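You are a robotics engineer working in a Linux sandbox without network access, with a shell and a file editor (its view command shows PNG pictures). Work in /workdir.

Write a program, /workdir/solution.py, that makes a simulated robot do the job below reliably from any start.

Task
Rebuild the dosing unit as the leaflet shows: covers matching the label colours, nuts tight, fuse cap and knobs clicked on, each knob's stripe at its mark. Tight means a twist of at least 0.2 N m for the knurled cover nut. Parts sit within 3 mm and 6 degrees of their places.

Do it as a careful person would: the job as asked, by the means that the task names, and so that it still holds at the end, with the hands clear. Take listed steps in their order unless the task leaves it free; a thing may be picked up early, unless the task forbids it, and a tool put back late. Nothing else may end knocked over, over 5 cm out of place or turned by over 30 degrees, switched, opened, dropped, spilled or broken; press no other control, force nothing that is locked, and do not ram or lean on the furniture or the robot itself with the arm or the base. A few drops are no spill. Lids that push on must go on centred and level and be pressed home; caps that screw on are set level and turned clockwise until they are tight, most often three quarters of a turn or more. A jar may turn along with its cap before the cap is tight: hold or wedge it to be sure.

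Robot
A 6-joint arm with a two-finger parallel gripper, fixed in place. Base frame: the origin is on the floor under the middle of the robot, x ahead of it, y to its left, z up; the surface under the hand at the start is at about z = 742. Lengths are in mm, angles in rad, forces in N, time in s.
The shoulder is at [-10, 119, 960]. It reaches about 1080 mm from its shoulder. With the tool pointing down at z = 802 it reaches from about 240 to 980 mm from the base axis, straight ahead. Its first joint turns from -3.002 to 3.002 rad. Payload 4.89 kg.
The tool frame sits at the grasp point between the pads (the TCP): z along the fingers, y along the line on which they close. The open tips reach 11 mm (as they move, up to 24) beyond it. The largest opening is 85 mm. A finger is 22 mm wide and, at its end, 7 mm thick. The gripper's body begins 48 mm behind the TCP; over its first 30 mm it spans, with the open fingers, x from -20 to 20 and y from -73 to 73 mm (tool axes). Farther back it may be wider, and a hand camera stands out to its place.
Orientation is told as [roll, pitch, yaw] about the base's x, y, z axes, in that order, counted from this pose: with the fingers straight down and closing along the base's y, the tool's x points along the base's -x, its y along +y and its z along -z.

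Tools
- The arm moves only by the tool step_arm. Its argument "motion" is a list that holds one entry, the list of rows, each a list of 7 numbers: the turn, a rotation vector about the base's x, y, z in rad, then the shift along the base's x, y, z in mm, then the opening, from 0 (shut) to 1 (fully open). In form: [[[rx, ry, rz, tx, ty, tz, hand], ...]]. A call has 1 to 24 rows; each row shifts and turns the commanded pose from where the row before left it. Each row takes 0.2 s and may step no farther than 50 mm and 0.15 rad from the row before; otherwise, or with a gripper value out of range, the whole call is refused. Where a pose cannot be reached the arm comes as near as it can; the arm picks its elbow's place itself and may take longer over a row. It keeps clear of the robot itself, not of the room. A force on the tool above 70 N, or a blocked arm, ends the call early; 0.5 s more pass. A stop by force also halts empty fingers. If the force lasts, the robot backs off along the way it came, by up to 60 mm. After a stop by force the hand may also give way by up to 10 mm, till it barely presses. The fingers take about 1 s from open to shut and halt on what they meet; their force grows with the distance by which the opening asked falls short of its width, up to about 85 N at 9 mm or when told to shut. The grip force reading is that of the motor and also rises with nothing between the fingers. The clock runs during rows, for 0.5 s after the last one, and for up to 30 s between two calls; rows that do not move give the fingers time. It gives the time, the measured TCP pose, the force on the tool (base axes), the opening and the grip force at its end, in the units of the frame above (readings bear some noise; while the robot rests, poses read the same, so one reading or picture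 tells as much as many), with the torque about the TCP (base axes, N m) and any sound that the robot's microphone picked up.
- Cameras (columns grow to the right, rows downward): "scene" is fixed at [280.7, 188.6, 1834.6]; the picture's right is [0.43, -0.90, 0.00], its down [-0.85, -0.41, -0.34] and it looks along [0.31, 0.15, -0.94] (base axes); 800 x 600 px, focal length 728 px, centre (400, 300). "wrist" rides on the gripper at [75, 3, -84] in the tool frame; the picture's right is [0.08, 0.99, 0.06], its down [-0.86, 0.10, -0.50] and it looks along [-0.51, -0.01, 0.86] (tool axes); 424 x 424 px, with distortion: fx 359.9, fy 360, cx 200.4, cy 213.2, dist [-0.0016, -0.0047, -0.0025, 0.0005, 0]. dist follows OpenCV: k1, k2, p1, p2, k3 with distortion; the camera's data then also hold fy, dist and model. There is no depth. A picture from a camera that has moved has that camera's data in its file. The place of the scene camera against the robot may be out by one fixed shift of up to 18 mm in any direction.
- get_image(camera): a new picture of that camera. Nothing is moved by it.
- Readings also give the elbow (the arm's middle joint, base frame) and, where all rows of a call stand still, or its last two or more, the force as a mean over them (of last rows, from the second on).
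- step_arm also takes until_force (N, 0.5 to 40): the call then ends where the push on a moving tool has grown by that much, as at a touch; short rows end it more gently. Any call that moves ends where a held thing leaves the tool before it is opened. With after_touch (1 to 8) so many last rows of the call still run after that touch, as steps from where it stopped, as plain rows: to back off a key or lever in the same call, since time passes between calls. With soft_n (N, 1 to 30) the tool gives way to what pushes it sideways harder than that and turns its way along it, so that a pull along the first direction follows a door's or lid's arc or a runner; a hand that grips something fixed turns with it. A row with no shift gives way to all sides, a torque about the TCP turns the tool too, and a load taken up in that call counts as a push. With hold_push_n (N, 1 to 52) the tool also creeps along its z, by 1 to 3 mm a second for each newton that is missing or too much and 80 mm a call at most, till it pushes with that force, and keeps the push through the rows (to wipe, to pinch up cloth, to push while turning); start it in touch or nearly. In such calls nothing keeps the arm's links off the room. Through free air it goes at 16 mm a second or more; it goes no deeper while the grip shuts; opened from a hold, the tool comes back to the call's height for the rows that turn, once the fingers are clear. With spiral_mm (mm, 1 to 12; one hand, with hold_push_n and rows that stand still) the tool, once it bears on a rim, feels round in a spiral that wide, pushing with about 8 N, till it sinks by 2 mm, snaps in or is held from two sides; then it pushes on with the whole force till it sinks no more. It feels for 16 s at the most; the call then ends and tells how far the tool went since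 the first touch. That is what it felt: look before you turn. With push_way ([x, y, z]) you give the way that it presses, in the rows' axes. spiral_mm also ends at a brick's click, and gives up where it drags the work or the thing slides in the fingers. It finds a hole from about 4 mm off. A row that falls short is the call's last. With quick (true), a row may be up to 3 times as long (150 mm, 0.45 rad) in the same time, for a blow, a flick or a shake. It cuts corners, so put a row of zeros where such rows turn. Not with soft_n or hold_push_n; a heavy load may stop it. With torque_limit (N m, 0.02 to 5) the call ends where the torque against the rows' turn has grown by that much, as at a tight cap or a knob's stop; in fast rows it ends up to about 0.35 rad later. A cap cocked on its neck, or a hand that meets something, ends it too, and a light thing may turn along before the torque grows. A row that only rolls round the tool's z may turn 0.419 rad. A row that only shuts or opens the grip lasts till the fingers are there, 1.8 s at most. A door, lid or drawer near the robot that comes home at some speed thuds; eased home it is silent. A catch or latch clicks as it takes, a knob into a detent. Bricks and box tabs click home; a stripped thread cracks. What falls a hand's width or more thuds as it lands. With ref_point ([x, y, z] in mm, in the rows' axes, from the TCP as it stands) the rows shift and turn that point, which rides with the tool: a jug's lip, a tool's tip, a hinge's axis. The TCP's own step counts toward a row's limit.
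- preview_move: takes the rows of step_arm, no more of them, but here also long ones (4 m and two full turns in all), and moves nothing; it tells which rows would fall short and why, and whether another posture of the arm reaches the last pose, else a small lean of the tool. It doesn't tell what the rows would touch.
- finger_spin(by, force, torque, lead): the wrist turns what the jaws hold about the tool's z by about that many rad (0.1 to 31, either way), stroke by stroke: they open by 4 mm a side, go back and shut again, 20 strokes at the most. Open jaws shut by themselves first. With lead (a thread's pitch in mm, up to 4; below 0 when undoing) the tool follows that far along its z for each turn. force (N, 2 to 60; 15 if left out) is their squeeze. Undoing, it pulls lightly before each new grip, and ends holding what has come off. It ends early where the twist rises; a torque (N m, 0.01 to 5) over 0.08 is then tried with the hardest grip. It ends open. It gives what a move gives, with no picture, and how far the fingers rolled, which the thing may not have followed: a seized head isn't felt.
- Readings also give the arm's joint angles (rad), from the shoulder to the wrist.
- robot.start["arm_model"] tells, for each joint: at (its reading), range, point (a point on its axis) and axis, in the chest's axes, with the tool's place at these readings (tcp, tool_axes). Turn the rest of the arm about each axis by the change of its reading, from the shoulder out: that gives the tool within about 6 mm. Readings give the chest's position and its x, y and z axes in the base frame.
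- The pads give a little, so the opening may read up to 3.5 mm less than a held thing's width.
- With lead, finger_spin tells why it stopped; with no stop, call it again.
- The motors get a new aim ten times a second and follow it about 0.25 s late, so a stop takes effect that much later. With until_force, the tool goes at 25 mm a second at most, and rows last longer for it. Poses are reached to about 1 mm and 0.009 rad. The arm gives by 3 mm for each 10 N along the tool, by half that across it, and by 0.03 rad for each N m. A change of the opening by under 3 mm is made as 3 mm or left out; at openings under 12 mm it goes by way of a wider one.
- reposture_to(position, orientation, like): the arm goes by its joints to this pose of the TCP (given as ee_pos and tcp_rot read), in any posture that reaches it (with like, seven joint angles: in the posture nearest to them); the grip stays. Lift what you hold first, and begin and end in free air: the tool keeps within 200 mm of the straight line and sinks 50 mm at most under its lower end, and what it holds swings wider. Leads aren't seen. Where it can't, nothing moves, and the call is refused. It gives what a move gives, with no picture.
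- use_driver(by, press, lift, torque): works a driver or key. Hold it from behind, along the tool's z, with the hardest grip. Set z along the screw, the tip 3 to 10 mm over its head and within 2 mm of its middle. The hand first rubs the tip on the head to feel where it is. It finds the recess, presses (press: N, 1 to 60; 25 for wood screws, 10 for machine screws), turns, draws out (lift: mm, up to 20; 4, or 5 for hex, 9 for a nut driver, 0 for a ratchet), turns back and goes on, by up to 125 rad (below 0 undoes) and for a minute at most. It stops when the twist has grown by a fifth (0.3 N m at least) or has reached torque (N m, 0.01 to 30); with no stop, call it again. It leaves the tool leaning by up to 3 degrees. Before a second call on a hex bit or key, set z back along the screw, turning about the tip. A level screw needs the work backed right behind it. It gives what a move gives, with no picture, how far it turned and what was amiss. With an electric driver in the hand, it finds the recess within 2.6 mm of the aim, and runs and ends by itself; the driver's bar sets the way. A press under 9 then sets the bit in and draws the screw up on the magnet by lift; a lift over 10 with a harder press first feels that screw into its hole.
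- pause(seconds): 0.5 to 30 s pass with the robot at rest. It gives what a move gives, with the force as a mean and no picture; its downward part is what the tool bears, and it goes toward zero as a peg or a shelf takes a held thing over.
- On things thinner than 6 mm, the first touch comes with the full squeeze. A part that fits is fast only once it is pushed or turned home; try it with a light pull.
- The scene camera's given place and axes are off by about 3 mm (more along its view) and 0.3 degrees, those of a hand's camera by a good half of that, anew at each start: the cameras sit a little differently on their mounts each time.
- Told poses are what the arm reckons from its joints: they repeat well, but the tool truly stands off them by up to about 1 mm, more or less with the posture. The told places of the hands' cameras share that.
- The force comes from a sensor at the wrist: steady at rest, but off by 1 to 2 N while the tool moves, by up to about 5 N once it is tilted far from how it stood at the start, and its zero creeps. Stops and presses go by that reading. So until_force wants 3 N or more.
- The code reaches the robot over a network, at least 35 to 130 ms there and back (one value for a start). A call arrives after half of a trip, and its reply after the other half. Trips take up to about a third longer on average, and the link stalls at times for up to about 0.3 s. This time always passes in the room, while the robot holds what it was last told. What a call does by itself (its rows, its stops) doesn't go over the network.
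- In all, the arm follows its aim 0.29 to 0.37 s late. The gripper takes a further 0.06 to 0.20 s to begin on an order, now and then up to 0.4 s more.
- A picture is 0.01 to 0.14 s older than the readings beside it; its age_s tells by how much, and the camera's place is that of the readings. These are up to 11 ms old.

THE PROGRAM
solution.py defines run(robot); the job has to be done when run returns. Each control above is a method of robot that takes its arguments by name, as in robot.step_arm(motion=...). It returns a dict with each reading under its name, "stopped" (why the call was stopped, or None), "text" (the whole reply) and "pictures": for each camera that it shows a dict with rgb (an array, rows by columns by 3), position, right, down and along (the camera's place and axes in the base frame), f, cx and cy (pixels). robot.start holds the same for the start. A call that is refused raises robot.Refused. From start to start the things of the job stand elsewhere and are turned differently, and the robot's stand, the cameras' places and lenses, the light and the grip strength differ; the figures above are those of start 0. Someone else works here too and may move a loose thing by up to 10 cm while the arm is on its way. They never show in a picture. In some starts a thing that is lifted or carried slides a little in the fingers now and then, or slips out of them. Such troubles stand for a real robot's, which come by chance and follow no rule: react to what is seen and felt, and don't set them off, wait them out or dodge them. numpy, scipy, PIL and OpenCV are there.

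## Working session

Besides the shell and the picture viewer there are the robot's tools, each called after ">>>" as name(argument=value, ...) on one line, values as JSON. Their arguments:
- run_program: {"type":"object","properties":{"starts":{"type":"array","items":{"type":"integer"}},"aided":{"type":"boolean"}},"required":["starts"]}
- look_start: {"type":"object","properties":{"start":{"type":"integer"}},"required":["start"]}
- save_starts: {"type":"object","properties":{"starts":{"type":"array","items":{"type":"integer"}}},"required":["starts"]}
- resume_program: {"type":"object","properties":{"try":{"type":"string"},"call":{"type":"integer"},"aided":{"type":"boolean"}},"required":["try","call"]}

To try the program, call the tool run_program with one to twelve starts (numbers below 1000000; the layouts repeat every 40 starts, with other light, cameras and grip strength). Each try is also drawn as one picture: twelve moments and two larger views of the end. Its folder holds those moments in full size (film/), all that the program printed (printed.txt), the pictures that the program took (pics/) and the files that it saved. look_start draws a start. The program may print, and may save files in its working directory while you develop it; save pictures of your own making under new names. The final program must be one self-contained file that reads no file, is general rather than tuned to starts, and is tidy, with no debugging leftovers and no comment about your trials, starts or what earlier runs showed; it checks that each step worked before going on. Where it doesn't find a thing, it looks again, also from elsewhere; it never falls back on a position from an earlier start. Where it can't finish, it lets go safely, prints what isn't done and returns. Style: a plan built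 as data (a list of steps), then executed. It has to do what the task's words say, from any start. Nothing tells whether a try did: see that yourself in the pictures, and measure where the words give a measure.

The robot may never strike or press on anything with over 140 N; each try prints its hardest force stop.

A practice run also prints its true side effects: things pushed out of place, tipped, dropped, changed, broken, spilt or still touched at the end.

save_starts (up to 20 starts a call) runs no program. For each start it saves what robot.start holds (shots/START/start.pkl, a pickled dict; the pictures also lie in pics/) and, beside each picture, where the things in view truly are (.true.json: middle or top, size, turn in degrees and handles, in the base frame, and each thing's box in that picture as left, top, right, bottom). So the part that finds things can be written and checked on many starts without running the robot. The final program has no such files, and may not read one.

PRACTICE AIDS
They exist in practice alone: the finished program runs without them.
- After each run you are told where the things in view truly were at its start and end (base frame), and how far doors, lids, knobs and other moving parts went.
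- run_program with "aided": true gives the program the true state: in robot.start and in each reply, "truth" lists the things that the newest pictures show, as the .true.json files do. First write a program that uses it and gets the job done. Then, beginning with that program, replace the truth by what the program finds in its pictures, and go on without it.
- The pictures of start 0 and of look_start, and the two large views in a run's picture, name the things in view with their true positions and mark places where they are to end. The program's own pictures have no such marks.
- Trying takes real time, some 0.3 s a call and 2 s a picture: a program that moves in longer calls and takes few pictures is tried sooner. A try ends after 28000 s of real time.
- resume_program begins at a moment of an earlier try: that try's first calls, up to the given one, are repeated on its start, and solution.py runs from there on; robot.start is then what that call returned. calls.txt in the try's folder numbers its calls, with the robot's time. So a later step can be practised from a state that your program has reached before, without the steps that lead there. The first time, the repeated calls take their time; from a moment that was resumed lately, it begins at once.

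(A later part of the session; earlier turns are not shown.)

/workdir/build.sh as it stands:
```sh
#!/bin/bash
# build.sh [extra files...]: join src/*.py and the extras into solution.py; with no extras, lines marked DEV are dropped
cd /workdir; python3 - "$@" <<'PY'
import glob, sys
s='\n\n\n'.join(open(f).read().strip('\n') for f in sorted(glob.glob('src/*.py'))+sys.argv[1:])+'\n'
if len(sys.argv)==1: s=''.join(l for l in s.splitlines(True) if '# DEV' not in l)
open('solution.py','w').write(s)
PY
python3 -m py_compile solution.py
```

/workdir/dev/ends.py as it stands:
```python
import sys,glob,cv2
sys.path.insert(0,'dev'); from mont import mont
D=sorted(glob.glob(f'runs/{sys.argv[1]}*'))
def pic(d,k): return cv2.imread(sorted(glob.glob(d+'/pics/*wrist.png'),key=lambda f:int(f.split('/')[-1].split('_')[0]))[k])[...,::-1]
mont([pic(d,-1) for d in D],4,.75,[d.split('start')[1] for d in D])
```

>>> run_program(starts=[2021,1031,3033], aided=true)

```text
start 2021: the program crashed; ended at 318 s after 141 calls; force stops 0; side effects: none; picture: runs/049_start2021/film.png
truly, at the start (base frame, mm): white dosing unit middle [569.0, 370.0, 796.0], turned -1.0 degrees; cream squeeze tube middle [716.0, 551.0, 765.0], turned 143.0 degrees; orange roller hub middle [607.0, 548.0, 767.0], turned 3.0 degrees; red pump cover middle [600.0, 623.0, 765.0], turned -82.0 degrees; cream squeeze tube middle [739.0, 666.0, 765.0], turned -8.0 degrees; orange roller hub middle [578.0, 750.0, 767.0], turned 152.0 degrees; blue pump cover middle [756.0, 72.0, 765.0], turned 82.0 degrees; cream squeeze tube middle [652.0, 89.0, 765.0], turned 54.0 degrees; orange roller hub middle [754.0, -29.0, 767.0], turned 8.0 degrees; yellow pump cover middle [658.0, 727.0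, 765.0], turned 150.0 degrees; ceramic fuse middle [552.0, -38.0, 773.0], turned 162.0 degrees; knurled cover nut middle [580.0, 695.0, 761.0], turned -24.0 degrees; knurled cover nut middle [528.0, 639.0, 761.0], turned 75.0 degrees; black speed knob middle [667.0, -6.0, 762.0], turned 82.0 degrees; knurled cover nut middle [532.0, 595.0, 761.0], turned -114.0 degrees; knurled cover nut middle [557.0, 110.0, 761.0], turned 6.0 degrees
truly, at the end (base frame, mm): white dosing unit middle [566.0, 371.0, 796.0], turned -2.0 degrees; cream squeeze tube middle [716.0, 551.0, 765.0], turned 143.0 degrees; orange roller hub middle [607.0, 548.0, 767.0], turned 3.0 degrees; red pump cover middle [600.0, 623.0, 765.0], turned -82.0 degrees; cream squeeze tube middle [739.0, 666.0, 765.0], turned -8.0 degrees; orange roller hub middle [578.0, 750.0, 767.0], turned 152.0 degrees; blue pump cover middle [756.0, 72.0, 765.0], turned 82.0 degrees; cream squeeze tube middle [652.0, 89.0, 765.0], turned 54.0 degrees; orange roller hub middle [754.0, -29.0, 767.0], turned 8.0 degrees; yellow pump cover middle [658.0, 727.0, 765.0], turned 150.0 degrees; knurled cover nut middle [580.0, 695.0, 761.0], turned -24.0 degrees; knurled cover nut middle [528.0, 639.0, 761.0], turned 75.0 degrees; black speed knob middle [667.0, -6.0, 762.0], turned 82.0 degrees; knurled cover nut middle [532.0, 595.0, 761.0], turned -114.0 degrees; knurled cover nut middle [557.0, 110.0, 761.0], turned 6.0 degrees; black speed knob middle [564.0, 315.0, 818.0], turned 0.0 degrees
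                                                                                                                                                                                                                                                                                                                                                                                                                                                                                                                                                                                                                                                                                                                                                                                                                                                                                                                                                                                                                                                                                                                                                                                                                                                                                                                                                                                                                                                                                                                                                                                                                                                                                                                                                                                                                                                                                                                                                                                                                                                                                                                                                                                                                                 
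Traceback (most recent call last):
  File "solution.py", line 1960, in run
    raise RuntimeError('test build')
RuntimeError: test build

start 1031: the program crashed; ended at 302 s after 137 calls; force stops 0; side effects: none; picture: runs/049_start1031/film.png
truly, at the start (base frame, mm): white dosing unit middle [657.0, 267.0, 779.0], turned -91.0 degrees; cream squeeze tube middle [795.0, 646.0, 747.0], turned 102.0 degrees; orange roller hub middle [685.0, 498.0, 750.0], turned -42.0 degrees; red pump cover middle [857.0, 19.0, 747.0], turned 64.0 degrees; cream squeeze tube middle [812.0, 497.0, 747.0], turned 116.0 degrees; orange roller hub middle [630.0, 684.0, 750.0], turned 44.0 degrees; blue pump cover middle [683.0, 578.0, 747.0], turned -1.0 degrees; cream squeeze tube middle [701.0, 673.0, 747.0], turned -1.0 degrees; orange roller hub middle [838.0, -88.0, 750.0], turned -103.0 degrees; yellow pump cover middle [721.0, 33.0, 747.0], turned -166.0 degrees; ceramic fuse middle [586.0, -110.0, 755.0], turned 84.0 degrees; knurled cover nut middle [594.0, 636.0, 743.0], turned 9.0 degrees; knurled cover nut middle [580.0, 561.0, 743.0], turned 144.0 degrees; black speed knob middle [761.0, -44.0, 744.0], turned 15.0 degrees; knurled cover nut middle [581.0, 520.0, 743.0], turned 161.0 degrees; knurled cover nut middle [646.0, 64.0, 743.0], turned -172.0 degrees
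truly, at the end (base frame, mm): white dosing unit middle [657.0, 267.0, 779.0], turned -91.0 degrees; cream squeeze tube middle [795.0, 646.0, 747.0], turned 102.0 degrees; orange roller hub middle [685.0, 498.0, 750.0], turned -42.0 degrees; red pump cover middle [857.0, 19.0, 747.0], turned 64.0 degrees; cream squeeze tube middle [812.0, 497.0, 747.0], turned 116.0 degrees; orange roller hub middle [630.0, 684.0, 750.0], turned 44.0 degrees; blue pump cover middle [683.0, 578.0, 747.0], turned -1.0 degrees; cream squeeze tube middle [701.0, 673.0, 747.0], turned -1.0 degrees; orange roller hub middle [838.0, -88.0, 750.0], turned -103.0 degrees; yellow pump cover middle [721.0, 33.0, 747.0], turned -166.0 degrees; knurled cover nut middle [594.0, 636.0, 743.0], turned 9.0 degrees; knurled cover nut middle [580.0, 561.0, 743.0], turned 144.0 degrees; black speed knob middle [761.0, -44.0, 744.0], turned 15.0 degrees; knurled cover nut middle [581.0, 520.0, 743.0], turned 161.0 degrees; knurled cover nut middle [646.0, 64.0, 743.0], turned -172.0 degrees; black speed knob middle [599.0, 269.0, 802.0], turned -92.0 degrees
                                                                                                                                                                                                                                                                                                                                                                                                                                                                                                                                                                                                                                                                                                                                                                                                                                                                                                                                                                                                                                                                                                                                                                                                                                                                                                        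                                                                                                                                                                                                                                                                                                                                                                                                                                                                                                                                                                                                                                                                                                                                                                                                                                                                                                                         
Traceback (most recent call last):
  File "solution.py", line 1960, in run
    raise RuntimeError('test build')
RuntimeError: test build

start 3033: the program crashed; ended at 335 s after 147 calls; force stops 0; side effects: none; picture: runs/049_start3033/film.png
truly, at the start (base frame, mm): white dosing unit middle [575.0, 398.0, 789.0], turned 89.0 degrees; cream squeeze tube middle [707.0, 172.0, 759.0], turned -150.0 degrees; orange roller hub middle [543.0, 600.0, 762.0], turned -42.0 degrees; red pump cover middle [627.0, 639.0, 760.0], turned -15.0 degrees; cream squeeze tube middle [543.0, 676.0, 760.0], turned 2.0 degrees; orange roller hub middle [443.0, 812.0, 762.0], turned -124.0 degrees; blue pump cover middle [534.0, 783.0, 760.0], turned 106.0 degrees; cream squeeze tube middle [600.0, 182.0, 759.0], turned -56.0 degrees; orange roller hub middle [708.0, 98.0, 762.0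], turned -147.0 degrees; yellow pump cover middle [655.0, 784.0, 760.0], turned -111.0 degrees; ceramic fuse middle [556.0, -5.0, 767.0], turned 32.0 degrees; knurled cover nut middle [478.0, 724.0, 756.0], turned 81.0 degrees; knurled cover nut middle [486.0, 656.0, 756.0], turned -35.0 degrees; black speed knob middle [647.0, 113.0, 757.0], turned -103.0 degrees; knurled cover nut middle [472.0, 598.0, 756.0], turned -66.0 degrees; knurled cover nut middle [465.0, 168.0, 755.0], turned 69.0 degrees
truly, at the end (base frame, mm): white dosing unit middle [575.0, 398.0, 789.0], turned 89.0 degrees; cream squeeze tube middle [707.0, 172.0, 759.0], turned -150.0 degrees; orange roller hub middle [543.0, 600.0, 762.0], turned -42.0 degrees; red pump cover middle [627.0, 639.0, 760.0], turned -15.0 degrees; cream squeeze tube middle [543.0, 676.0, 760.0], turned 2.0 degrees; orange roller hub middle [443.0, 812.0, 762.0], turned -124.0 degrees; blue pump cover middle [534.0, 783.0, 760.0], turned 106.0 degrees; cream squeeze tube middle [600.0, 182.0, 759.0], turned -56.0 degrees; orange roller hub middle [708.0, 98.0, 762.0], turned -147.0 degrees; yellow pump cover middle [655.0, 784.0, 760.0], turned -111.0 degrees; knurled cover nut middle [478.0, 724.0, 756.0], turned 81.0 degrees; knurled cover nut middle [486.0, 656.0, 756.0], turned -35.0 degrees; black speed knob middle [628.0, 397.0, 810.0], turned 91.0 degrees; knurled cover nut middle [472.0, 598.0, 756.0], turned -66.0 degrees; knurled cover nut middle [465.0, 168.0, 755.0], turned 69.0 degrees; black speed knob middle [657.0, 38.0, 757.0], turned 48.0 degrees
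                                                                                                                                                                                                                                                                                                                                                                                                                                                                                                                                                                                                                                                                                                                                                                                                                                                                                                                                                                                                                                                                                                                                                                                                                                                                                                                                                                                                                                                                                                                                                                                                                                                                                                                                                                                                                                                                                                                                                                                                                                                                                                                                                                                                                                 
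Traceback (most recent call last):
  File "solution.py", line 1960, in run
    raise RuntimeError('test build')
RuntimeError: test build
```

```bash
cd /workdir && ./build.sh; for d in runs/049_*; do echo $d; grep -hE "^=====|^pressed|^top at|^check|SETBACK|ALL DONE|FAILED" $d/printed.txt | sed -E 's/ +/ /g' | cut -c1-90; done
```

```text
runs/049_start1031
===== fuse [ 48. -58. 0.]
top at 20.9 
pressed 25 [-1.97 -0.14 21.36] [599.73 220.09 849.99] 
pressed 40 [-2.07 -0.48 30.94] [599.88 219.7 839.09] 
pressed 46 [-3.45 -0.71 40.23] [598.89 220.23 832.19] 
pressed 50 [-5.1 -0.82 49.61] [599.24 220.24 832.2 ] 
pressed 52 [-0.18 -1.69 51.76] [600.02 219.41 831.9 ] 
pressed 52 [-0.83 0.5 52.22] [599.96 219.37 831.9 ] 
pressed 52 [-0.46 -1.93 52.18] [599.87 219.32 831.9 ] 
pressed 57 [-1.55 0.74 55.48] [599.84 219.32 831.9 ] 
pressed 60 [-0.41 1.28 59.57] [600.13 219.49 831.81] 
top at 1.3 
===== fuse cap [ 48. -58. 13.5]
top at 2.5 
pressed 25 [-3.76 -1.04 23.07] [597.75 220.37 838.56] 
pressed 40 [-5.32 -1.06 38.95] [597.91 220.35 838.46] 
pressed 46 [-3.33 0.17 44.76] [597.3 220.29 837.26] snap
top at 1.3 snap
===== knob [-96. -58. 0.]
top at 1.9 
pressed 25 [-4.5 -2.33 22.64] [601.65 368.22 810.46] snap
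top at 1.0 snap
check 0.96 [-0.22 0.34 0. ] 1.0
===== knob [ 0. -58. 0.]
top at 0.9 snap
top at 0.8 snap
check 0.91 [-0.13 0.1 0. ] -0.2
ALL DONE
runs/049_start2021
===== fuse [ 48. -58. 0.]
top at 15.4 
pressed 25 [-1.18 -0.46 22.26] [616.46 313.84 862.77] 
pressed 40 [-1.24 -0.49 27.73] [615.76 313.44 846.87] 
top at -0.3 
===== fuse cap [ 48. -58. 13.5]
top at 1.1 
pressed 25 [-4.56 -1.61 22.23] [612.65 314.48 851.96] snap
top at -0.3 snap
===== knob [-96. -58. 0.]
top at 0.7 
pressed 25 [-4.19 -2.52 23.48] [469.76 318.75 827.56] 
pressed 40 [-4.48 -2.62 38.48] [469.81 318.73 827.37] 
pressed 46 [-3.31 -1.95 45.49] [469.84 318.85 827.17] 
pressed 50 [-4.41 -2.98 49.17] [469.12 318.49 826.07] snap
top at -0.6 snap
check 0.94 [-0.46 -0.14 0. ] -0.6
===== knob [ 0. -58. 0.]
top at 0.5 
pressed 25 [-3.03 -2.46 23.05] [565.31 315.78 827.36] 
pressed 40 [-5.96 -1.67 39.29] [565.34 315.76 827.16] 
pressed 46 [-3.18 -0.35 44.96] [564.55 315.61 826.06] snap
top at -0.8 snap
check 0.89 [-0.71 -0.6 0. ] 1.6
ALL DONE
runs/049_start3033
===== fuse [ 48. -58. 0.]
top at 19.3 
pressed 25 [-0.55 1.47 21.67] [629.52 443.11 854.65] 
pressed 40 [-0.63 2. 37.37] [629.37 443.18 851.54] 
pressed 46 [-1.44 2.36 44.33] [628.81 444.2 849.34] 
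pressed 50 [-1.46 0.55 47.53] [629.18 442.28 845.45] 
pressed 52 [-3.55 -3.38 52.25] [628.78 440.18 836.95] 
top at 0.4 
===== fuse cap [ 48. -58. 13.5]
top at 1.8 
pressed 25 [-4.3 -2.73 22. ] [627. 442.6 841.76] snap
top at 0.3 snap
===== knob [-96. -58. 0.]
top at 1.1 
pressed 25 [-4.35 -1.8 22.39] [627.1 306.85 817.36] snap
top at 0.1 snap
check 0.9 [-0.5 0.1 0. ] -1.5
===== knob [ 0. -58. 0.]
top at 1.3 
pressed 25 [-3.64 -1.87 22.89] [628.34 397.56 817.26] snap
top at 0.1 snap
check 0.96 [0.28 0.04 0. ] 1.7
ALL DONE
```

```bash
cd /workdir && ./build.sh && cp solution.py old/solution_050.py && cp -r src old/src9 && echo "long lines: $(awk 'length>100' solution.py | wc -l)"; grep -nE "DEV|note\(\"|open\(|pickle|test build|truth" solution.py; grep -n "print(" solution.py; tail -16 solution.py
```

```text
long lines: 0
1721:        print(f"The nut holds {min(highest):.2f} N m.")
1800:                print(f"{step.name}: {setback}")
1814:            print(f"The hand could not be withdrawn: {setback}.")
1884:        print("The dosing unit is rebuilt.")
1886:        print(f"Stopped, as {setback}.")
1887:        print("Not done:", ", ".join(step.name for step in plan) or "the whole job")


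def run(robot):
    fitter = Fitter(robot)
    plan = []
    try:
        views = fitter.bench.survey()
        plan = make_plan(label_colours(views, fitter.bench.unit))
        while plan:
            fitter.perform(plan[0])
            del plan[0]
        print("The dosing unit is rebuilt.")
    except (Impasse, *SETBACKS) as setback:
        print(f"Stopped, as {setback}.")
        print("Not done:", ", ".join(step.name for step in plan) or "the whole job")
    fitter.withdraw()
```

>>> run_program(starts=[3001,3004,3007,3010,3013,3016,3019,3023,3027,3031,3037,3073])

```text
start 3001: the program ran to its end; ended at 2354 s after 691 calls; force stops 0; side effects: none; picture: runs/050_start3001/film.png
truly, at the start (base frame, mm): white dosing unit middle [621.0, 375.0, 775.0], turned 165.0 degrees; cream squeeze tube middle [611.0, 777.0, 747.0], turned 89.0 degrees; orange roller hub middle [623.0, 624.0, 749.0], turned 73.0 degrees; red pump cover middle [730.0, 652.0, 747.0], turned -132.0 degrees; cream squeeze tube middle [651.0, 683.0, 747.0], turned -173.0 degrees; orange roller hub middle [522.0, 782.0, 749.0], turned -151.0 degrees; blue pump cover middle [733.0, 782.0, 747.0], turned -134.0 degrees; cream squeeze tube middle [760.0, 157.0, 747.0], turned 10.0 degrees; orange roller hub middle [883.0, 99.0, 749.0], turned 80.0 degrees; yellow pump cover middle [859.0, 194.0, 747.0], turned 29.0 degrees; ceramic fuse middle [716.0, 9.0, 754.0], turned 35.0 degrees; knurled cover nut middle [556.0, 720.0, 743.0], turned 25.0 degrees; knurled cover nut middle [531.0, 676.0, 743.0], turned -178.0 degrees; black speed knob middle [793.0, 79.0, 744.0], turned -12.0 degrees; knurled cover nut middle [525.0, 636.0, 743.0], turned 25.0 degrees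; knurled cover nut middle [651.0, 166.0, 743.0], turned 167.0 degrees
truly, at the end (base frame, mm): white dosing unit middle [617.0, 377.0, 775.0], turned 165.0 degrees; cream squeeze tube middle [526.0, 381.0, 799.0], turned 165.0 degrees; red pump cover middle [696.0, 326.0, 813.0], turned 165.0 degrees; cream squeeze tube middle [613.0, 359.0, 799.0], turned 165.0 degrees; blue pump cover middle [609.0, 348.0, 813.0], turned 166.0 degrees; cream squeeze tube middle [698.0, 337.0, 799.0], turned 165.0 degrees; yellow pump cover middle [523.0, 371.0, 813.0], turned -15.0 degrees; knurled cover nut middle [493.0, 401.0, 814.0], turned 167.0 degrees; knurled cover nut middle [579.0, 378.0, 814.0], turned -70.0 degrees; black speed knob middle [630.0, 427.0, 796.0], turned 165.0 degrees; knurled cover nut middle [553.0, 341.0, 814.0], turned 50.0 degrees; knurled cover nut middle [665.0, 356.0, 814.0], turned -56.0 degrees; black speed knob middle [544.0, 450.0, 796.0], turned 165.0 degrees; knurled cover nut middle [726.0, 296.0, 814.0], turned -9.0 degrees; knurled cover nut middle [640.0, 318.0, 814.0], turned -79.0 degrees; black speed knob middle [716.0, 405.0, 796.0], turned 166.0 degrees
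The nut holds 0.35 N m.
The nut holds 0.33 N m.
The nut holds 0.35 N m.
The nut holds 0.38 N m.
rear nut of the right pump: the nut is no longer where it was
The nut holds 0.35 N m.
The nut holds 0.34 N m.
The dosing unit is rebuilt.

start 3004: the program ran to its end; ended at 2083 s after 551 calls; force stops 0; side effects: none; picture: runs/050_start3004/film.png
truly, at the start (base frame, mm): white dosing unit middle [456.0, 396.0, 797.0], turned -2.0 degrees; cream squeeze tube middle [500.0, 789.0, 764.0], turned -55.0 degrees; orange roller hub middle [515.0, 587.0, 767.0], turned -174.0 degrees; red pump cover middle [730.0, 200.0, 764.0], turned 162.0 degrees; cream squeeze tube middle [510.0, 668.0, 764.0], turned 142.0 degrees; orange roller hub middle [393.0, 797.0, 767.0], turned -127.0 degrees; blue pump cover middle [638.0, 638.0, 764.0], turned -81.0 degrees; cream squeeze tube middle [625.0, 177.0, 764.0], turned -51.0 degrees; orange roller hub middle [770.0, 92.0, 767.0], turned 16.0 degrees; yellow pump cover middle [621.0, 775.0, 764.0], turned -30.0 degrees; ceramic fuse middle [576.0, 24.0, 773.0], turned 151.0 degrees; knurled cover nut middle [424.0, 716.0, 760.0], turned 68.0 degrees; knurled cover nut middle [389.0, 645.0, 760.0], turned 44.0 degrees; black speed knob middle [660.0, 108.0, 762.0], turned 124.0 degrees; knurled cover nut middle [401.0, 593.0, 760.0], turned -140.0 degrees; knurled cover nut middle [549.0, 197.0, 760.0], turned 37.0 degrees
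truly, at the end (base frame, mm): white dosing unit middle [455.0, 396.0, 797.0], turned -2.0 degrees; cream squeeze tube middle [457.0, 417.0, 823.0], turned -2.0 degrees; red pump cover middle [356.0, 432.0, 840.0], turned 178.0 degrees; cream squeeze tube middle [355.0, 421.0, 823.0], turned -2.0 degrees; blue pump cover middle [457.0, 429.0, 840.0], turned -2.0 degrees; cream squeeze tube middle [558.0, 414.0, 823.0], turned -2.0 degrees; yellow pump cover middle [557.0, 426.0, 840.0], turned -2.0 degrees; knurled cover nut middle [598.0, 400.0, 841.0], turned 80.0 degrees; knurled cover nut middle [516.0, 451.0, 841.0], turned -17.0 degrees; black speed knob middle [453.0, 337.0, 821.0], turned -3.0 degrees; knurled cover nut middle [497.0, 404.0, 841.0], turned 35.0 degrees; knurled cover nut middle [415.0, 455.0, 841.0], turned 40.0 degrees; black speed knob middle [554.0, 334.0, 821.0], turned -2.0 degrees; knurled cover nut middle [397.0, 407.0, 841.0], turned -91.0 degrees; knurled cover nut middle [315.0, 458.0, 841.0], turned -87.0 degrees; black speed knob middle [353.0, 340.0, 821.0], turned -1.0 degrees
The nut holds 0.36 N m.
The nut holds 0.42 N m.
The nut holds 0.34 N m.
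The nut holds 0.41 N m.
The nut holds 0.33 N m.
The nut holds 0.36 N m.
The dosing unit is rebuilt.

start 3007: the program ran to its end; ended at 2896 s after 818 calls; force stops 1, the hardest at 70 N; side effects: none; picture: runs/050_start3007/film.png
truly, at the start (base frame, mm): white dosing unit middle [718.0, 173.0, 779.0], turned 15.0 degrees; cream squeeze tube middle [834.0, 456.0, 748.0], turned 74.0 degrees; orange roller hub middle [792.0, 369.0, 750.0], turned -126.0 degrees; red pump cover middle [937.0, 399.0, 748.0], turned -41.0 degrees; cream squeeze tube middle [924.0, 533.0, 748.0], turned 45.0 degrees; orange roller hub middle [721.0, 587.0, 750.0], turned -60.0 degrees; blue pump cover middle [889.0, -124.0, 747.0], turned -128.0 degrees; cream squeeze tube middle [777.0, -91.0, 747.0], turned 19.0 degrees; orange roller hub middle [893.0, -232.0, 750.0], turned 96.0 degrees; yellow pump cover middle [836.0, 545.0, 748.0], turned 153.0 degrees; ceramic fuse middle [648.0, -248.0, 756.0], turned -106.0 degrees; knurled cover nut middle [724.0, 491.0, 743.0], turned -155.0 degrees; knurled cover nut middle [738.0, 448.0, 743.0], turned 31.0 degrees; black speed knob middle [808.0, -166.0, 745.0], turned -176.0 degrees; knurled cover nut middle [707.0, 385.0, 743.0], turned 33.0 degrees; knurled cover nut middle [633.0, -81.0, 743.0], turned 24.0 degrees
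truly, at the end (base frame, mm): white dosing unit middle [717.0, 172.0, 779.0], turned 15.0 degrees; cream squeeze tube middle [712.0, 192.0, 805.0], turned 15.0 degrees; red pump cover middle [614.0, 178.0, 821.0], turned -164.0 degrees; cream squeeze tube middle [807.0, 218.0, 805.0], turned 15.0 degrees; blue pump cover middle [709.0, 204.0, 821.0], turned -165.0 degrees; cream squeeze tube middle [618.0, 167.0, 805.0], turned 15.0 degrees; yellow pump cover middle [803.0, 229.0, 821.0], turned 15.0 degrees; knurled cover nut middle [758.0, 242.0, 822.0], turned -158.0 degrees; knurled cover nut middle [663.0, 216.0, 822.0], turned 15.0 degrees; black speed knob middle [732.0, 117.0, 802.0], turned 17.0 degrees; knurled cover nut middle [754.0, 192.0, 822.0], turned 20.0 degrees; knurled cover nut middle [569.0, 190.0, 822.0], turned 30.0 degrees; black speed knob middle [827.0, 143.0, 802.0], turned 17.0 degrees; knurled cover nut middle [849.0, 218.0, 822.0], turned -165.0 degrees; knurled cover nut middle [659.0, 166.0, 822.0], turned -69.0 degrees; black speed knob middle [638.0, 91.0, 802.0], turned 17.0 degrees
rear nut of the left pump: the arm was stopped (stopped in row 4: the held thing left the tool; the commanded pose is now the measured one)
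The nut holds 0.34 N m.
front nut of the left pump: the fingers met something beside the nut
The nut holds 0.46 N m.
The nut holds 0.40 N m.
The nut holds 0.33 N m.
The nut holds 0.38 N m.
The nut holds 0.38 N m.
The dosing unit is rebuilt.

start 3010: the program ran to its end; ended at 2201 s after 576 calls; force stops 0; side effects: none; picture: runs/050_start3010/film.png
truly, at the start (base frame, mm): white dosing unit middle [644.0, 52.0, 792.0], turned -116.0 degrees; cream squeeze tube middle [768.0, 415.0, 762.0], turned -98.0 degrees; orange roller hub middle [699.0, 255.0, 764.0], turned 90.0 degrees; red pump cover middle [838.0, 340.0, 762.0], turned 111.0 degrees; cream squeeze tube middle [705.0, 345.0, 762.0], turned -119.0 degrees; orange roller hub middle [684.0, 494.0, 764.0], turned -163.0 degrees; blue pump cover middle [794.0, 235.0, 762.0], turned 151.0 degrees; cream squeeze tube middle [740.0, -274.0, 762.0], turned 58.0 degrees; orange roller hub middle [716.0, -331.0, 764.0], turned -62.0 degrees; yellow pump cover middle [637.0, -220.0, 762.0], turned -15.0 degrees; ceramic fuse middle [472.0, -333.0, 770.0], turned 16.0 degrees; knurled cover nut middle [649.0, 405.0, 758.0], turned 161.0 degrees; knurled cover nut middle [632.0, 357.0, 758.0], turned 64.0 degrees; black speed knob middle [623.0, -296.0, 760.0], turned 56.0 degrees; knurled cover nut middle [642.0, -356.0, 758.0], turned 79.0 degrees; knurled cover nut middle [403.0, -106.0, 754.0], turned 124.0 degrees
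truly, at the end (base frame, mm): white dosing unit middle [645.0, 52.0, 792.0], turned -116.0 degrees; cream squeeze tube middle [622.0, -38.0, 815.0], turned -116.0 degrees; red pump cover middle [712.0, 120.0, 830.0], turned 64.0 degrees; cream squeeze tube middle [663.0, 43.0, 815.0], turned -116.0 degrees; blue pump cover middle [672.0, 38.0, 830.0], turned 64.0 degrees; cream squeeze tube middle [703.0, 126.0, 815.0], turned -116.0 degrees; yellow pump cover middle [632.0, -43.0, 830.0], turned 64.0 degrees; knurled cover nut middle [636.0, 14.0, 831.0], turned -86.0 degrees; knurled cover nut middle [676.0, 96.0, 831.0], turned 29.0 degrees; black speed knob middle [557.0, -7.0, 813.0], turned -117.0 degrees; knurled cover nut middle [708.0, 63.0, 831.0], turned 26.0 degrees; knurled cover nut middle [596.0, -68.0, 831.0], turned 12.0 degrees; black speed knob middle [597.0, 75.0, 813.0], turned -114.0 degrees; knurled cover nut middle [668.0, -19.0, 831.0], turned 55.0 degrees; knurled cover nut middle [748.0, 145.0, 831.0], turned -68.0 degrees; black speed knob middle [637.0, 157.0, 813.0], turned -116.0 degrees
The nut holds 0.34 N m.
The nut holds 0.36 N m.
The nut holds 0.44 N m.
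The nut holds 0.40 N m.
The nut holds 0.37 N m.
The nut holds 0.43 N m.
The dosing unit is rebuilt.

start 3013: the program ran to its end; ended at 2197 s after 566 calls; force stops 0; side effects: none; picture: runs/050_start3013/film.png
truly, at the start (base frame, mm): white dosing unit middle [622.0, 209.0, 782.0], turned -157.0 degrees; cream squeeze tube middle [752.0, 500.0, 749.0], turned 114.0 degrees; orange roller hub middle [639.0, 475.0, 752.0], turned -155.0 degrees; red pump cover middle [772.0, 37.0, 750.0], turned -67.0 degrees; cream squeeze tube middle [654.0, 542.0, 749.0], turned 83.0 degrees; orange roller hub middle [574.0, 672.0, 752.0], turned -134.0 degrees; blue pump cover middle [763.0, 611.0, 749.0], turned -6.0 degrees; cream squeeze tube middle [657.0, 4.0, 750.0], turned 37.0 degrees; orange roller hub middle [789.0, -51.0, 752.0], turned -78.0 degrees; yellow pump cover middle [659.0, 641.0, 749.0], turned 165.0 degrees; ceramic fuse middle [597.0, -149.0, 758.0], turned 104.0 degrees; knurled cover nut middle [547.0, 593.0, 745.0], turned 156.0 degrees; knurled cover nut middle [555.0, 532.0, 745.0], turned 134.0 degrees; black speed knob middle [705.0, -84.0, 747.0], turned -162.0 degrees; knurled cover nut middle [537.0, 487.0, 745.0], turned -63.0 degrees; knurled cover nut middle [582.0, -14.0, 745.0], turned -99.0 degrees
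truly, at the end (base frame, mm): white dosing unit middle [622.0, 210.0, 782.0], turned -157.0 degrees; cream squeeze tube middle [538.0, 152.0, 808.0], turned -157.0 degrees; red pump cover middle [727.0, 218.0, 825.0], turned 22.0 degrees; cream squeeze tube middle [631.0, 190.0, 808.0], turned -158.0 degrees; blue pump cover middle [635.0, 179.0, 825.0], turned 23.0 degrees; cream squeeze tube middle [723.0, 229.0, 808.0], turned -157.0 degrees; yellow pump cover middle [542.0, 141.0, 825.0], turned -157.0 degrees; knurled cover nut middle [494.0, 146.0, 826.0], turned -111.0 degrees; knurled cover nut middle [590.0, 134.0, 826.0], turned -163.0 degrees; black speed knob middle [599.0, 264.0, 806.0], turned -158.0 degrees; knurled cover nut middle [587.0, 185.0, 826.0], turned 149.0 degrees; knurled cover nut middle [682.0, 173.0, 826.0], turned -22.0 degrees; black speed knob middle [507.0, 225.0, 806.0], turned -160.0 degrees; knurled cover nut middle [775.0, 211.0, 826.0], turned 74.0 degrees; knurled cover nut middle [680.0, 224.0, 826.0], turned -149.0 degrees; black speed knob middle [692.0, 302.0, 806.0], turned -159.0 degrees
The nut holds 0.36 N m.
The nut holds 0.33 N m.
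The nut holds 0.37 N m.
The nut holds 0.39 N m.
The nut holds 0.38 N m.
The nut holds 0.33 N m.
The dosing unit is rebuilt.

start 3016: the program ran to its end; ended at 2672 s after 712 calls; force stops 0; side effects: none; picture: runs/050_start3016/film.png
truly, at the start (base frame, mm): white dosing unit middle [578.0, 372.0, 790.0], turned 12.0 degrees; cream squeeze tube middle [543.0, 799.0, 758.0], turned 88.0 degrees; orange roller hub middle [559.0, 630.0, 760.0], turned -178.0 degrees; red pump cover middle [560.0, 705.0, 758.0], turned -27.0 degrees; cream squeeze tube middle [657.0, 802.0, 758.0], turned -23.0 degrees; orange roller hub middle [442.0, 816.0, 760.0], turned 161.0 degrees; blue pump cover middle [658.0, 640.0, 758.0], turned -1.0 degrees; cream squeeze tube middle [766.0, 199.0, 758.0], turned -158.0 degrees; orange roller hub middle [795.0, 121.0, 761.0], turned 109.0 degrees; yellow pump cover middle [666.0, 178.0, 758.0], turned 11.0 degrees; ceramic fuse middle [616.0, -6.0, 766.0], turned 120.0 degrees; knurled cover nut middle [460.0, 750.0, 754.0], turned -133.0 degrees; knurled cover nut middle [443.0, 718.0, 754.0], turned -96.0 degrees; black speed knob middle [697.0, 110.0, 756.0], turned 132.0 degrees; knurled cover nut middle [476.0, 643.0, 754.0], turned 76.0 degrees; knurled cover nut middle [552.0, 141.0, 754.0], turned 159.0 degrees
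truly, at the end (base frame, mm): white dosing unit middle [578.0, 371.0, 790.0], turned 12.0 degrees; cream squeeze tube middle [574.0, 391.0, 816.0], turned 12.0 degrees; red pump cover middle [474.0, 381.0, 832.0], turned 12.0 degrees; cream squeeze tube middle [671.0, 413.0, 816.0], turned 12.0 degrees; blue pump cover middle [571.0, 403.0, 832.0], turned 12.0 degrees; cream squeeze tube middle [477.0, 370.0, 816.0], turned 12.0 degrees; yellow pump cover middle [668.0, 424.0, 832.0], turned 12.0 degrees; knurled cover nut middle [713.0, 410.0, 833.0], turned 36.0 degrees; knurled cover nut middle [616.0, 388.0, 833.0], turned 57.0 degrees; black speed knob middle [590.0, 314.0, 813.0], turned 10.0 degrees; knurled cover nut middle [622.0, 439.0, 833.0], turned -20.0 degrees; knurled cover nut middle [526.0, 417.0, 833.0], turned 58.0 degrees; black speed knob middle [687.0, 335.0, 813.0], turned 11.0 degrees; knurled cover nut middle [429.0, 396.0, 833.0], turned -107.0 degrees; knurled cover nut middle [519.0, 367.0, 833.0], turned 165.0 degrees; black speed knob middle [494.0, 293.0, 813.0], turned 13.0 degrees
The nut holds 0.39 N m.
The nut holds 0.35 N m.
The nut holds 0.36 N m.
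The nut holds 0.50 N m.
The nut holds 0.33 N m.
The nut holds 0.35 N m.
The dosing unit is rebuilt.

start 3019: the program ran to its end; ended at 2687 s after 712 calls; force stops 0; side effects: none; picture: runs/050_start3019/film.png
truly, at the start (base frame, mm): white dosing unit middle [670.0, 178.0, 779.0], turned 174.0 degrees; cream squeeze tube middle [883.0, 471.0, 750.0], turned 171.0 degrees; orange roller hub middle [747.0, 397.0, 752.0], turned 173.0 degrees; red pump cover middle [821.0, 587.0, 750.0], turned -58.0 degrees; cream squeeze tube middle [884.0, -82.0, 750.0], turned 19.0 degrees; orange roller hub middle [655.0, 553.0, 752.0], turned -92.0 degrees; blue pump cover middle [738.0, 469.0, 750.0], turned 101.0 degrees; cream squeeze tube middle [807.0, -62.0, 750.0], turned -173.0 degrees; orange roller hub middle [885.0, -178.0, 752.0], turned 170.0 degrees; yellow pump cover middle [729.0, 575.0, 750.0], turned 15.0 degrees; ceramic fuse middle [690.0, -222.0, 757.0], turned 69.0 degrees; knurled cover nut middle [666.0, 493.0, 746.0], turned -53.0 degrees; knurled cover nut middle [641.0, 460.0, 746.0], turned -115.0 degrees; black speed knob middle [818.0, -208.0, 748.0], turned -150.0 degrees; knurled cover nut middle [697.0, 400.0, 746.0], turned 39.0 degrees; knurled cover nut middle [666.0, -43.0, 746.0], turned 51.0 degrees
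truly, at the end (base frame, mm): white dosing unit middle [670.0, 179.0, 779.0], turned 174.0 degrees; cream squeeze tube middle [580.0, 170.0, 802.0], turned 174.0 degrees; red pump cover middle [755.0, 141.0, 817.0], turned 174.0 degrees; cream squeeze tube middle [668.0, 160.0, 802.0], turned 175.0 degrees; blue pump cover middle [667.0, 150.0, 817.0], turned -6.0 degrees; cream squeeze tube middle [756.0, 151.0, 802.0], turned 175.0 degrees; yellow pump cover middle [579.0, 159.0, 817.0], turned -6.0 degrees; knurled cover nut middle [544.0, 184.0, 817.0], turned -8.0 degrees; knurled cover nut middle [701.0, 125.0, 817.0], turned -127.0 degrees; black speed knob middle [587.0, 240.0, 800.0], turned 172.0 degrees; knurled cover nut middle [632.0, 175.0, 817.0], turned 89.0 degrees; knurled cover nut middle [721.0, 165.0, 817.0], turned -48.0 degrees; black speed knob middle [763.0, 222.0, 800.0], turned 175.0 degrees; knurled cover nut middle [790.0, 115.0, 817.0], turned 4.0 degrees; knurled cover nut middle [613.0, 134.0, 817.0], turned 2.0 degrees; black speed knob middle [675.0, 231.0, 800.0], turned 177.0 degrees
tube of the right pump: the arm was stopped (stopped in row 7: the held thing left the tool; the commanded pose is now the measured one)
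tube of the right pump: the tube is out of reach
blue cover of the middle pump: the arm was stopped (stopped in row 6: the held thing left the tool; the commanded pose is now the measured one)
The nut holds 0.34 N m.
The nut holds 0.39 N m.
The nut holds 0.33 N m.
The nut holds 0.35 N m.
The nut holds 0.34 N m.
The nut holds 0.36 N m.
The dosing unit is rebuilt.

start 3023: the program ran to its end; ended at 2135 s after 585 calls; force stops 0; side effects: none; picture: runs/050_start3023/film.png
truly, at the start (base frame, mm): white dosing unit middle [647.0, 47.0, 782.0], turned 4.0 degrees; cream squeeze tube middle [876.0, 275.0, 753.0], turned -63.0 degrees; orange roller hub middle [752.0, 230.0, 755.0], turned -172.0 degrees; red pump cover middle [739.0, -233.0, 753.0], turned 155.0 degrees; cream squeeze tube middle [790.0, 402.0, 753.0], turned 0.0 degrees; orange roller hub middle [695.0, 438.0, 755.0], turned -104.0 degrees; blue pump cover middle [761.0, 304.0, 753.0], turned 84.0 degrees; cream squeeze tube middle [646.0, -224.0, 753.0], turned -118.0 degrees; orange roller hub middle [725.0, -304.0, 755.0], turned -118.0 degrees; yellow pump cover middle [877.0, 386.0, 753.0], turned -52.0 degrees; ceramic fuse middle [536.0, -342.0, 760.0], turned -98.0 degrees; knurled cover nut middle [682.0, 378.0, 749.0], turned 83.0 degrees; knurled cover nut middle [682.0, 345.0, 749.0], turned -24.0 degrees; black speed knob middle [611.0, -284.0, 750.0], turned -142.0 degrees; knurled cover nut middle [679.0, 248.0, 749.0], turned 59.0 degrees; knurled cover nut middle [459.0, -161.0, 745.0], turned -70.0 degrees
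truly, at the end (base frame, mm): white dosing unit middle [647.0, 48.0, 782.0], turned 3.0 degrees; cream squeeze tube middle [646.0, 67.0, 805.0], turned 3.0 degrees; red pump cover middle [555.0, 73.0, 820.0], turned -177.0 degrees; cream squeeze tube middle [557.0, 61.0, 805.0], turned 3.0 degrees; blue pump cover middle [646.0, 77.0, 820.0], turned 3.0 degrees; cream squeeze tube middle [737.0, 72.0, 805.0], turned 3.0 degrees; yellow pump cover middle [736.0, 83.0, 820.0], turned 3.0 degrees; knurled cover nut middle [697.0, 103.0, 821.0], turned 147.0 degrees; knurled cover nut middle [684.0, 58.0, 821.0], turned 69.0 degrees; black speed knob middle [651.0, -5.0, 803.0], turned 5.0 degrees; knurled cover nut middle [607.0, 97.0, 821.0], turned 93.0 degrees; knurled cover nut middle [775.0, 64.0, 821.0], turned -153.0 degrees; black speed knob middle [741.0, 1.0, 803.0], turned 4.0 degrees; knurled cover nut middle [594.0, 53.0, 821.0], turned 165.0 degrees; knurled cover nut middle [517.0, 92.0, 821.0], turned 119.0 degrees; black speed knob middle [560.0, -10.0, 803.0], turned 3.0 degrees
The nut holds 0.41 N m.
The nut holds 0.33 N m.
The nut holds 0.35 N m.
The nut holds 0.40 N m.
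The nut holds 0.34 N m.
The nut holds 0.39 N m.
The dosing unit is rebuilt.

start 3027: the program ran to its end; ended at 2317 s after 639 calls; force stops 0; side effects: none; picture: runs/050_start3027/film.png
truly, at the start (base frame, mm): white dosing unit middle [491.0, 393.0, 779.0], turned -8.0 degrees; cream squeeze tube middle [446.0, 864.0, 750.0], turned 79.0 degrees; orange roller hub middle [481.0, 672.0, 752.0], turned -149.0 degrees; red pump cover middle [553.0, 859.0, 750.0], turned -22.0 degrees; cream squeeze tube middle [476.0, 771.0, 750.0], turned -39.0 degrees; orange roller hub middle [352.0, 881.0, 752.0], turned -57.0 degrees; blue pump cover middle [620.0, 200.0, 750.0], turned 159.0 degrees; cream squeeze tube middle [731.0, 191.0, 750.0], turned -15.0 degrees; orange roller hub middle [714.0, 107.0, 752.0], turned 11.0 degrees; yellow pump cover middle [587.0, 712.0, 750.0], turned 23.0 degrees; ceramic fuse middle [554.0, 27.0, 757.0], turned 81.0 degrees; knurled cover nut middle [356.0, 783.0, 746.0], turned 131.0 degrees; knurled cover nut middle [385.0, 742.0, 746.0], turned -48.0 degrees; black speed knob middle [649.0, 111.0, 747.0], turned -109.0 degrees; knurled cover nut middle [353.0, 688.0, 746.0], turned -167.0 degrees; knurled cover nut middle [466.0, 199.0, 746.0], turned -144.0 degrees
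truly, at the end (base frame, mm): white dosing unit middle [491.0, 393.0, 779.0], turned -8.0 degrees; cream squeeze tube middle [583.0, 399.0, 802.0], turned -9.0 degrees; red pump cover middle [406.0, 436.0, 817.0], turned -9.0 degrees; cream squeeze tube middle [494.0, 413.0, 802.0], turned -8.0 degrees; blue pump cover middle [495.0, 423.0, 817.0], turned 172.0 degrees; cream squeeze tube middle [405.0, 425.0, 802.0], turned -8.0 degrees; yellow pump cover middle [585.0, 410.0, 817.0], turned -8.0 degrees; knurled cover nut middle [618.0, 383.0, 818.0], turned -21.0 degrees; knurled cover nut middle [550.0, 437.0, 818.0], turned -98.0 degrees; black speed knob middle [483.0, 341.0, 800.0], turned -7.0 degrees; knurled cover nut middle [529.0, 396.0, 818.0], turned 153.0 degrees; knurled cover nut middle [440.0, 409.0, 818.0], turned 160.0 degrees; black speed knob middle [572.0, 328.0, 800.0], turned -8.0 degrees; knurled cover nut middle [372.0, 463.0, 818.0], turned 127.0 degrees; knurled cover nut middle [461.0, 450.0, 818.0], turned -125.0 degrees; black speed knob middle [394.0, 354.0, 800.0], turned -8.0 degrees
hub of the middle pump: the hub is no longer where it was
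The nut holds 0.54 N m.
The nut holds 0.37 N m.
The nut holds 0.33 N m.
The nut holds 0.36 N m.
The nut holds 0.36 N m.
The nut holds 0.34 N m.
The dosing unit is rebuilt.

start 3031: the program ran to its end; ended at 2350 s after 591 calls; force stops 0; side effects: none; picture: runs/050_start3031/film.png
truly, at the start (base frame, mm): white dosing unit middle [657.0, 268.0, 779.0], turned -91.0 degrees; cream squeeze tube middle [795.0, 646.0, 747.0], turned 102.0 degrees; orange roller hub middle [685.0, 498.0, 750.0], turned -42.0 degrees; red pump cover middle [857.0, 19.0, 747.0], turned 64.0 degrees; cream squeeze tube middle [812.0, 498.0, 747.0], turned 116.0 degrees; orange roller hub middle [630.0, 684.0, 750.0], turned 44.0 degrees; blue pump cover middle [683.0, 578.0, 747.0], turned -1.0 degrees; cream squeeze tube middle [701.0, 673.0, 747.0], turned -1.0 degrees; orange roller hub middle [838.0, -88.0, 750.0], turned -103.0 degrees; yellow pump cover middle [721.0, 34.0, 747.0], turned -166.0 degrees; ceramic fuse middle [586.0, -110.0, 755.0], turned 84.0 degrees; knurled cover nut middle [594.0, 636.0, 743.0], turned 9.0 degrees; knurled cover nut middle [580.0, 561.0, 743.0], turned 144.0 degrees; black speed knob middle [761.0, -44.0, 744.0], turned 15.0 degrees; knurled cover nut middle [581.0, 520.0, 743.0], turned 161.0 degrees; knurled cover nut middle [646.0, 64.0, 743.0], turned -172.0 degrees
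truly, at the end (base frame, mm): white dosing unit middle [657.0, 267.0, 779.0], turned -92.0 degrees; cream squeeze tube middle [675.0, 168.0, 805.0], turned -91.0 degrees; red pump cover middle [692.0, 366.0, 821.0], turned 88.0 degrees; cream squeeze tube middle [680.0, 367.0, 805.0], turned -92.0 degrees; blue pump cover middle [689.0, 266.0, 821.0], turned -92.0 degrees; cream squeeze tube middle [678.0, 266.0, 805.0], turned -92.0 degrees; yellow pump cover middle [687.0, 167.0, 821.0], turned -92.0 degrees; knurled cover nut middle [662.0, 127.0, 822.0], turned -66.0 degrees; knurled cover nut middle [665.0, 226.0, 822.0], turned -86.0 degrees; black speed knob middle [596.0, 170.0, 802.0], turned -91.0 degrees; knurled cover nut middle [712.0, 208.0, 822.0], turned 114.0 degrees; knurled cover nut middle [668.0, 325.0, 822.0], turned -176.0 degrees; black speed knob middle [599.0, 269.0, 802.0], turned -92.0 degrees; knurled cover nut middle [715.0, 307.0, 822.0], turned -146.0 degrees; knurled cover nut middle [717.0, 406.0, 822.0], turned 98.0 degrees; black speed knob middle [602.0, 368.0, 802.0], turned -93.0 degrees
tube of the right pump: the tube is no longer where it was
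The nut holds 0.35 N m.
The nut holds 0.36 N m.
The nut holds 0.38 N m.
The nut holds 0.36 N m.
The nut holds 0.33 N m.
The nut holds 0.33 N m.
The dosing unit is rebuilt.

start 3037: the program ran to its end; ended at 2357 s after 704 calls; force stops 0; side effects: none; picture: runs/050_start3037/film.png
truly, at the start (base frame, mm): white dosing unit middle [485.0, 348.0, 790.0], turned 164.0 degrees; cream squeeze tube middle [637.0, 700.0, 761.0], turned -15.0 degrees; orange roller hub middle [531.0, 606.0, 763.0], turned 81.0 degrees; red pump cover middle [635.0, 791.0, 761.0], turned 171.0 degrees; cream squeeze tube middle [531.0, 692.0, 761.0], turned 19.0 degrees; orange roller hub middle [428.0, 772.0, 763.0], turned -179.0 degrees; blue pump cover middle [495.0, 783.0, 761.0], turned 92.0 degrees; cream squeeze tube middle [637.0, 114.0, 760.0], turned -28.0 degrees; orange roller hub middle [738.0, 41.0, 763.0], turned -82.0 degrees; yellow pump cover middle [741.0, 127.0, 760.0], turned 114.0 degrees; ceramic fuse middle [388.0, -96.0, 751.0], turned 92.0 degrees; knurled cover nut middle [440.0, 718.0, 757.0], turned -139.0 degrees; knurled cover nut middle [439.0, 675.0, 757.0], turned -131.0 degrees; black speed knob middle [675.0, 56.0, 758.0], turned -37.0 degrees; knurled cover nut middle [439.0, 610.0, 757.0], turned 167.0 degrees; knurled cover nut middle [512.0, 71.0, 757.0], turned -178.0 degrees
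truly, at the end (base frame, mm): white dosing unit middle [484.0, 347.0, 790.0], turned 164.0 degrees; cream squeeze tube middle [478.0, 329.0, 813.0], turned 164.0 degrees; red pump cover middle [563.0, 293.0, 829.0], turned 164.0 degrees; cream squeeze tube middle [567.0, 303.0, 813.0], turned 163.0 degrees; blue pump cover middle [476.0, 318.0, 829.0], turned -16.0 degrees; cream squeeze tube middle [392.0, 355.0, 813.0], turned 164.0 degrees; yellow pump cover middle [389.0, 344.0, 829.0], turned 164.0 degrees; knurled cover nut middle [418.0, 312.0, 829.0], turned -27.0 degrees; knurled cover nut middle [446.0, 350.0, 829.0], turned 1.0 degrees; black speed knob middle [412.0, 424.0, 811.0], turned 164.0 degrees; knurled cover nut middle [506.0, 287.0, 829.0], turned -59.0 degrees; knurled cover nut middle [593.0, 261.0, 829.0], turned -63.0 degrees; black speed knob middle [499.0, 398.0, 811.0], turned 163.0 degrees; knurled cover nut middle [358.0, 375.0, 829.0], turned 165.0 degrees; knurled cover nut middle [533.0, 324.0, 829.0], turned -85.0 degrees; black speed knob middle [587.0, 372.0, 811.0], turned 164.0 degrees
The nut holds 0.39 N m.
The nut holds 0.34 N m.
The nut holds 0.40 N m.
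The nut holds 0.34 N m.
The nut holds 0.34 N m.
The nut holds 0.33 N m.
The dosing unit is rebuilt.

start 3073: the program ran to its end; ended at 2027 s after 613 calls; force stops 0; side effects: none; picture: runs/050_start3073/film.png
truly, at the start (base frame, mm): white dosing unit middle [575.0, 398.0, 789.0], turned 89.0 degrees; cream squeeze tube middle [707.0, 172.0, 759.0], turned -150.0 degrees; orange roller hub middle [543.0, 600.0, 762.0], turned -42.0 degrees; red pump cover middle [627.0, 639.0, 760.0], turned -15.0 degrees; cream squeeze tube middle [543.0, 676.0, 760.0], turned 2.0 degrees; orange roller hub middle [443.0, 812.0, 762.0], turned -124.0 degrees; blue pump cover middle [534.0, 783.0, 760.0], turned 106.0 degrees; cream squeeze tube middle [600.0, 182.0, 759.0], turned -56.0 degrees; orange roller hub middle [708.0, 98.0, 762.0], turned -147.0 degrees; yellow pump cover middle [655.0, 784.0, 760.0], turned -111.0 degrees; ceramic fuse middle [556.0, -5.0, 767.0], turned 32.0 degrees; knurled cover nut middle [478.0, 724.0, 756.0], turned 81.0 degrees; knurled cover nut middle [486.0, 656.0, 756.0], turned -35.0 degrees; black speed knob middle [647.0, 113.0, 757.0], turned -103.0 degrees; knurled cover nut middle [472.0, 598.0, 756.0], turned -66.0 degrees; black speed knob middle [657.0, 38.0, 757.0], turned 48.0 degrees
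truly, at the end (base frame, mm): white dosing unit middle [574.0, 398.0, 789.0], turned 89.0 degrees; cream squeeze tube middle [556.0, 489.0, 812.0], turned 89.0 degrees; red pump cover middle [543.0, 308.0, 827.0], turned -91.0 degrees; cream squeeze tube middle [554.0, 308.0, 812.0], turned 89.0 degrees; blue pump cover middle [545.0, 399.0, 827.0], turned 89.0 degrees; cream squeeze tube middle [556.0, 399.0, 812.0], turned 89.0 degrees; yellow pump cover middle [546.0, 489.0, 827.0], turned -91.0 degrees; knurled cover nut middle [522.0, 361.0, 828.0], turned 106.0 degrees; knurled cover nut middle [565.0, 345.0, 828.0], turned -76.0 degrees; black speed knob middle [626.0, 307.0, 810.0], turned 90.0 degrees; knurled cover nut middle [521.0, 270.0, 828.0], turned -19.0 degrees; knurled cover nut middle [523.0, 452.0, 828.0], turned 159.0 degrees; black speed knob middle [628.0, 488.0, 810.0], turned 90.0 degrees; knurled cover nut middle [566.0, 436.0, 828.0], turned -1.0 degrees; knurled cover nut middle [567.0, 527.0, 828.0], turned -86.0 degrees; black speed knob middle [627.0, 398.0, 810.0], turned 89.0 degrees
The nut holds 0.43 N m.
The nut holds 0.36 N m.
The nut holds 0.50 N m.
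The nut holds 0.41 N m.
The nut holds 0.40 N m.
The nut holds 0.42 N m.
The dosing unit is rebuilt.
```

```bash
cd /workdir && cmp solution.py old/solution_050.py && echo same && python3 -m py_compile solution.py && wc -l solution.py && grep -nE "open\(|DEV|truth|imwrite|pickle" solution.py; python3 dev/ends.py 050; ls -la v/a.png
```

```text
same
1888 solution.py
-rw-r--r-- 1 agent agent 1807357 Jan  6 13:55 v/a.png
```

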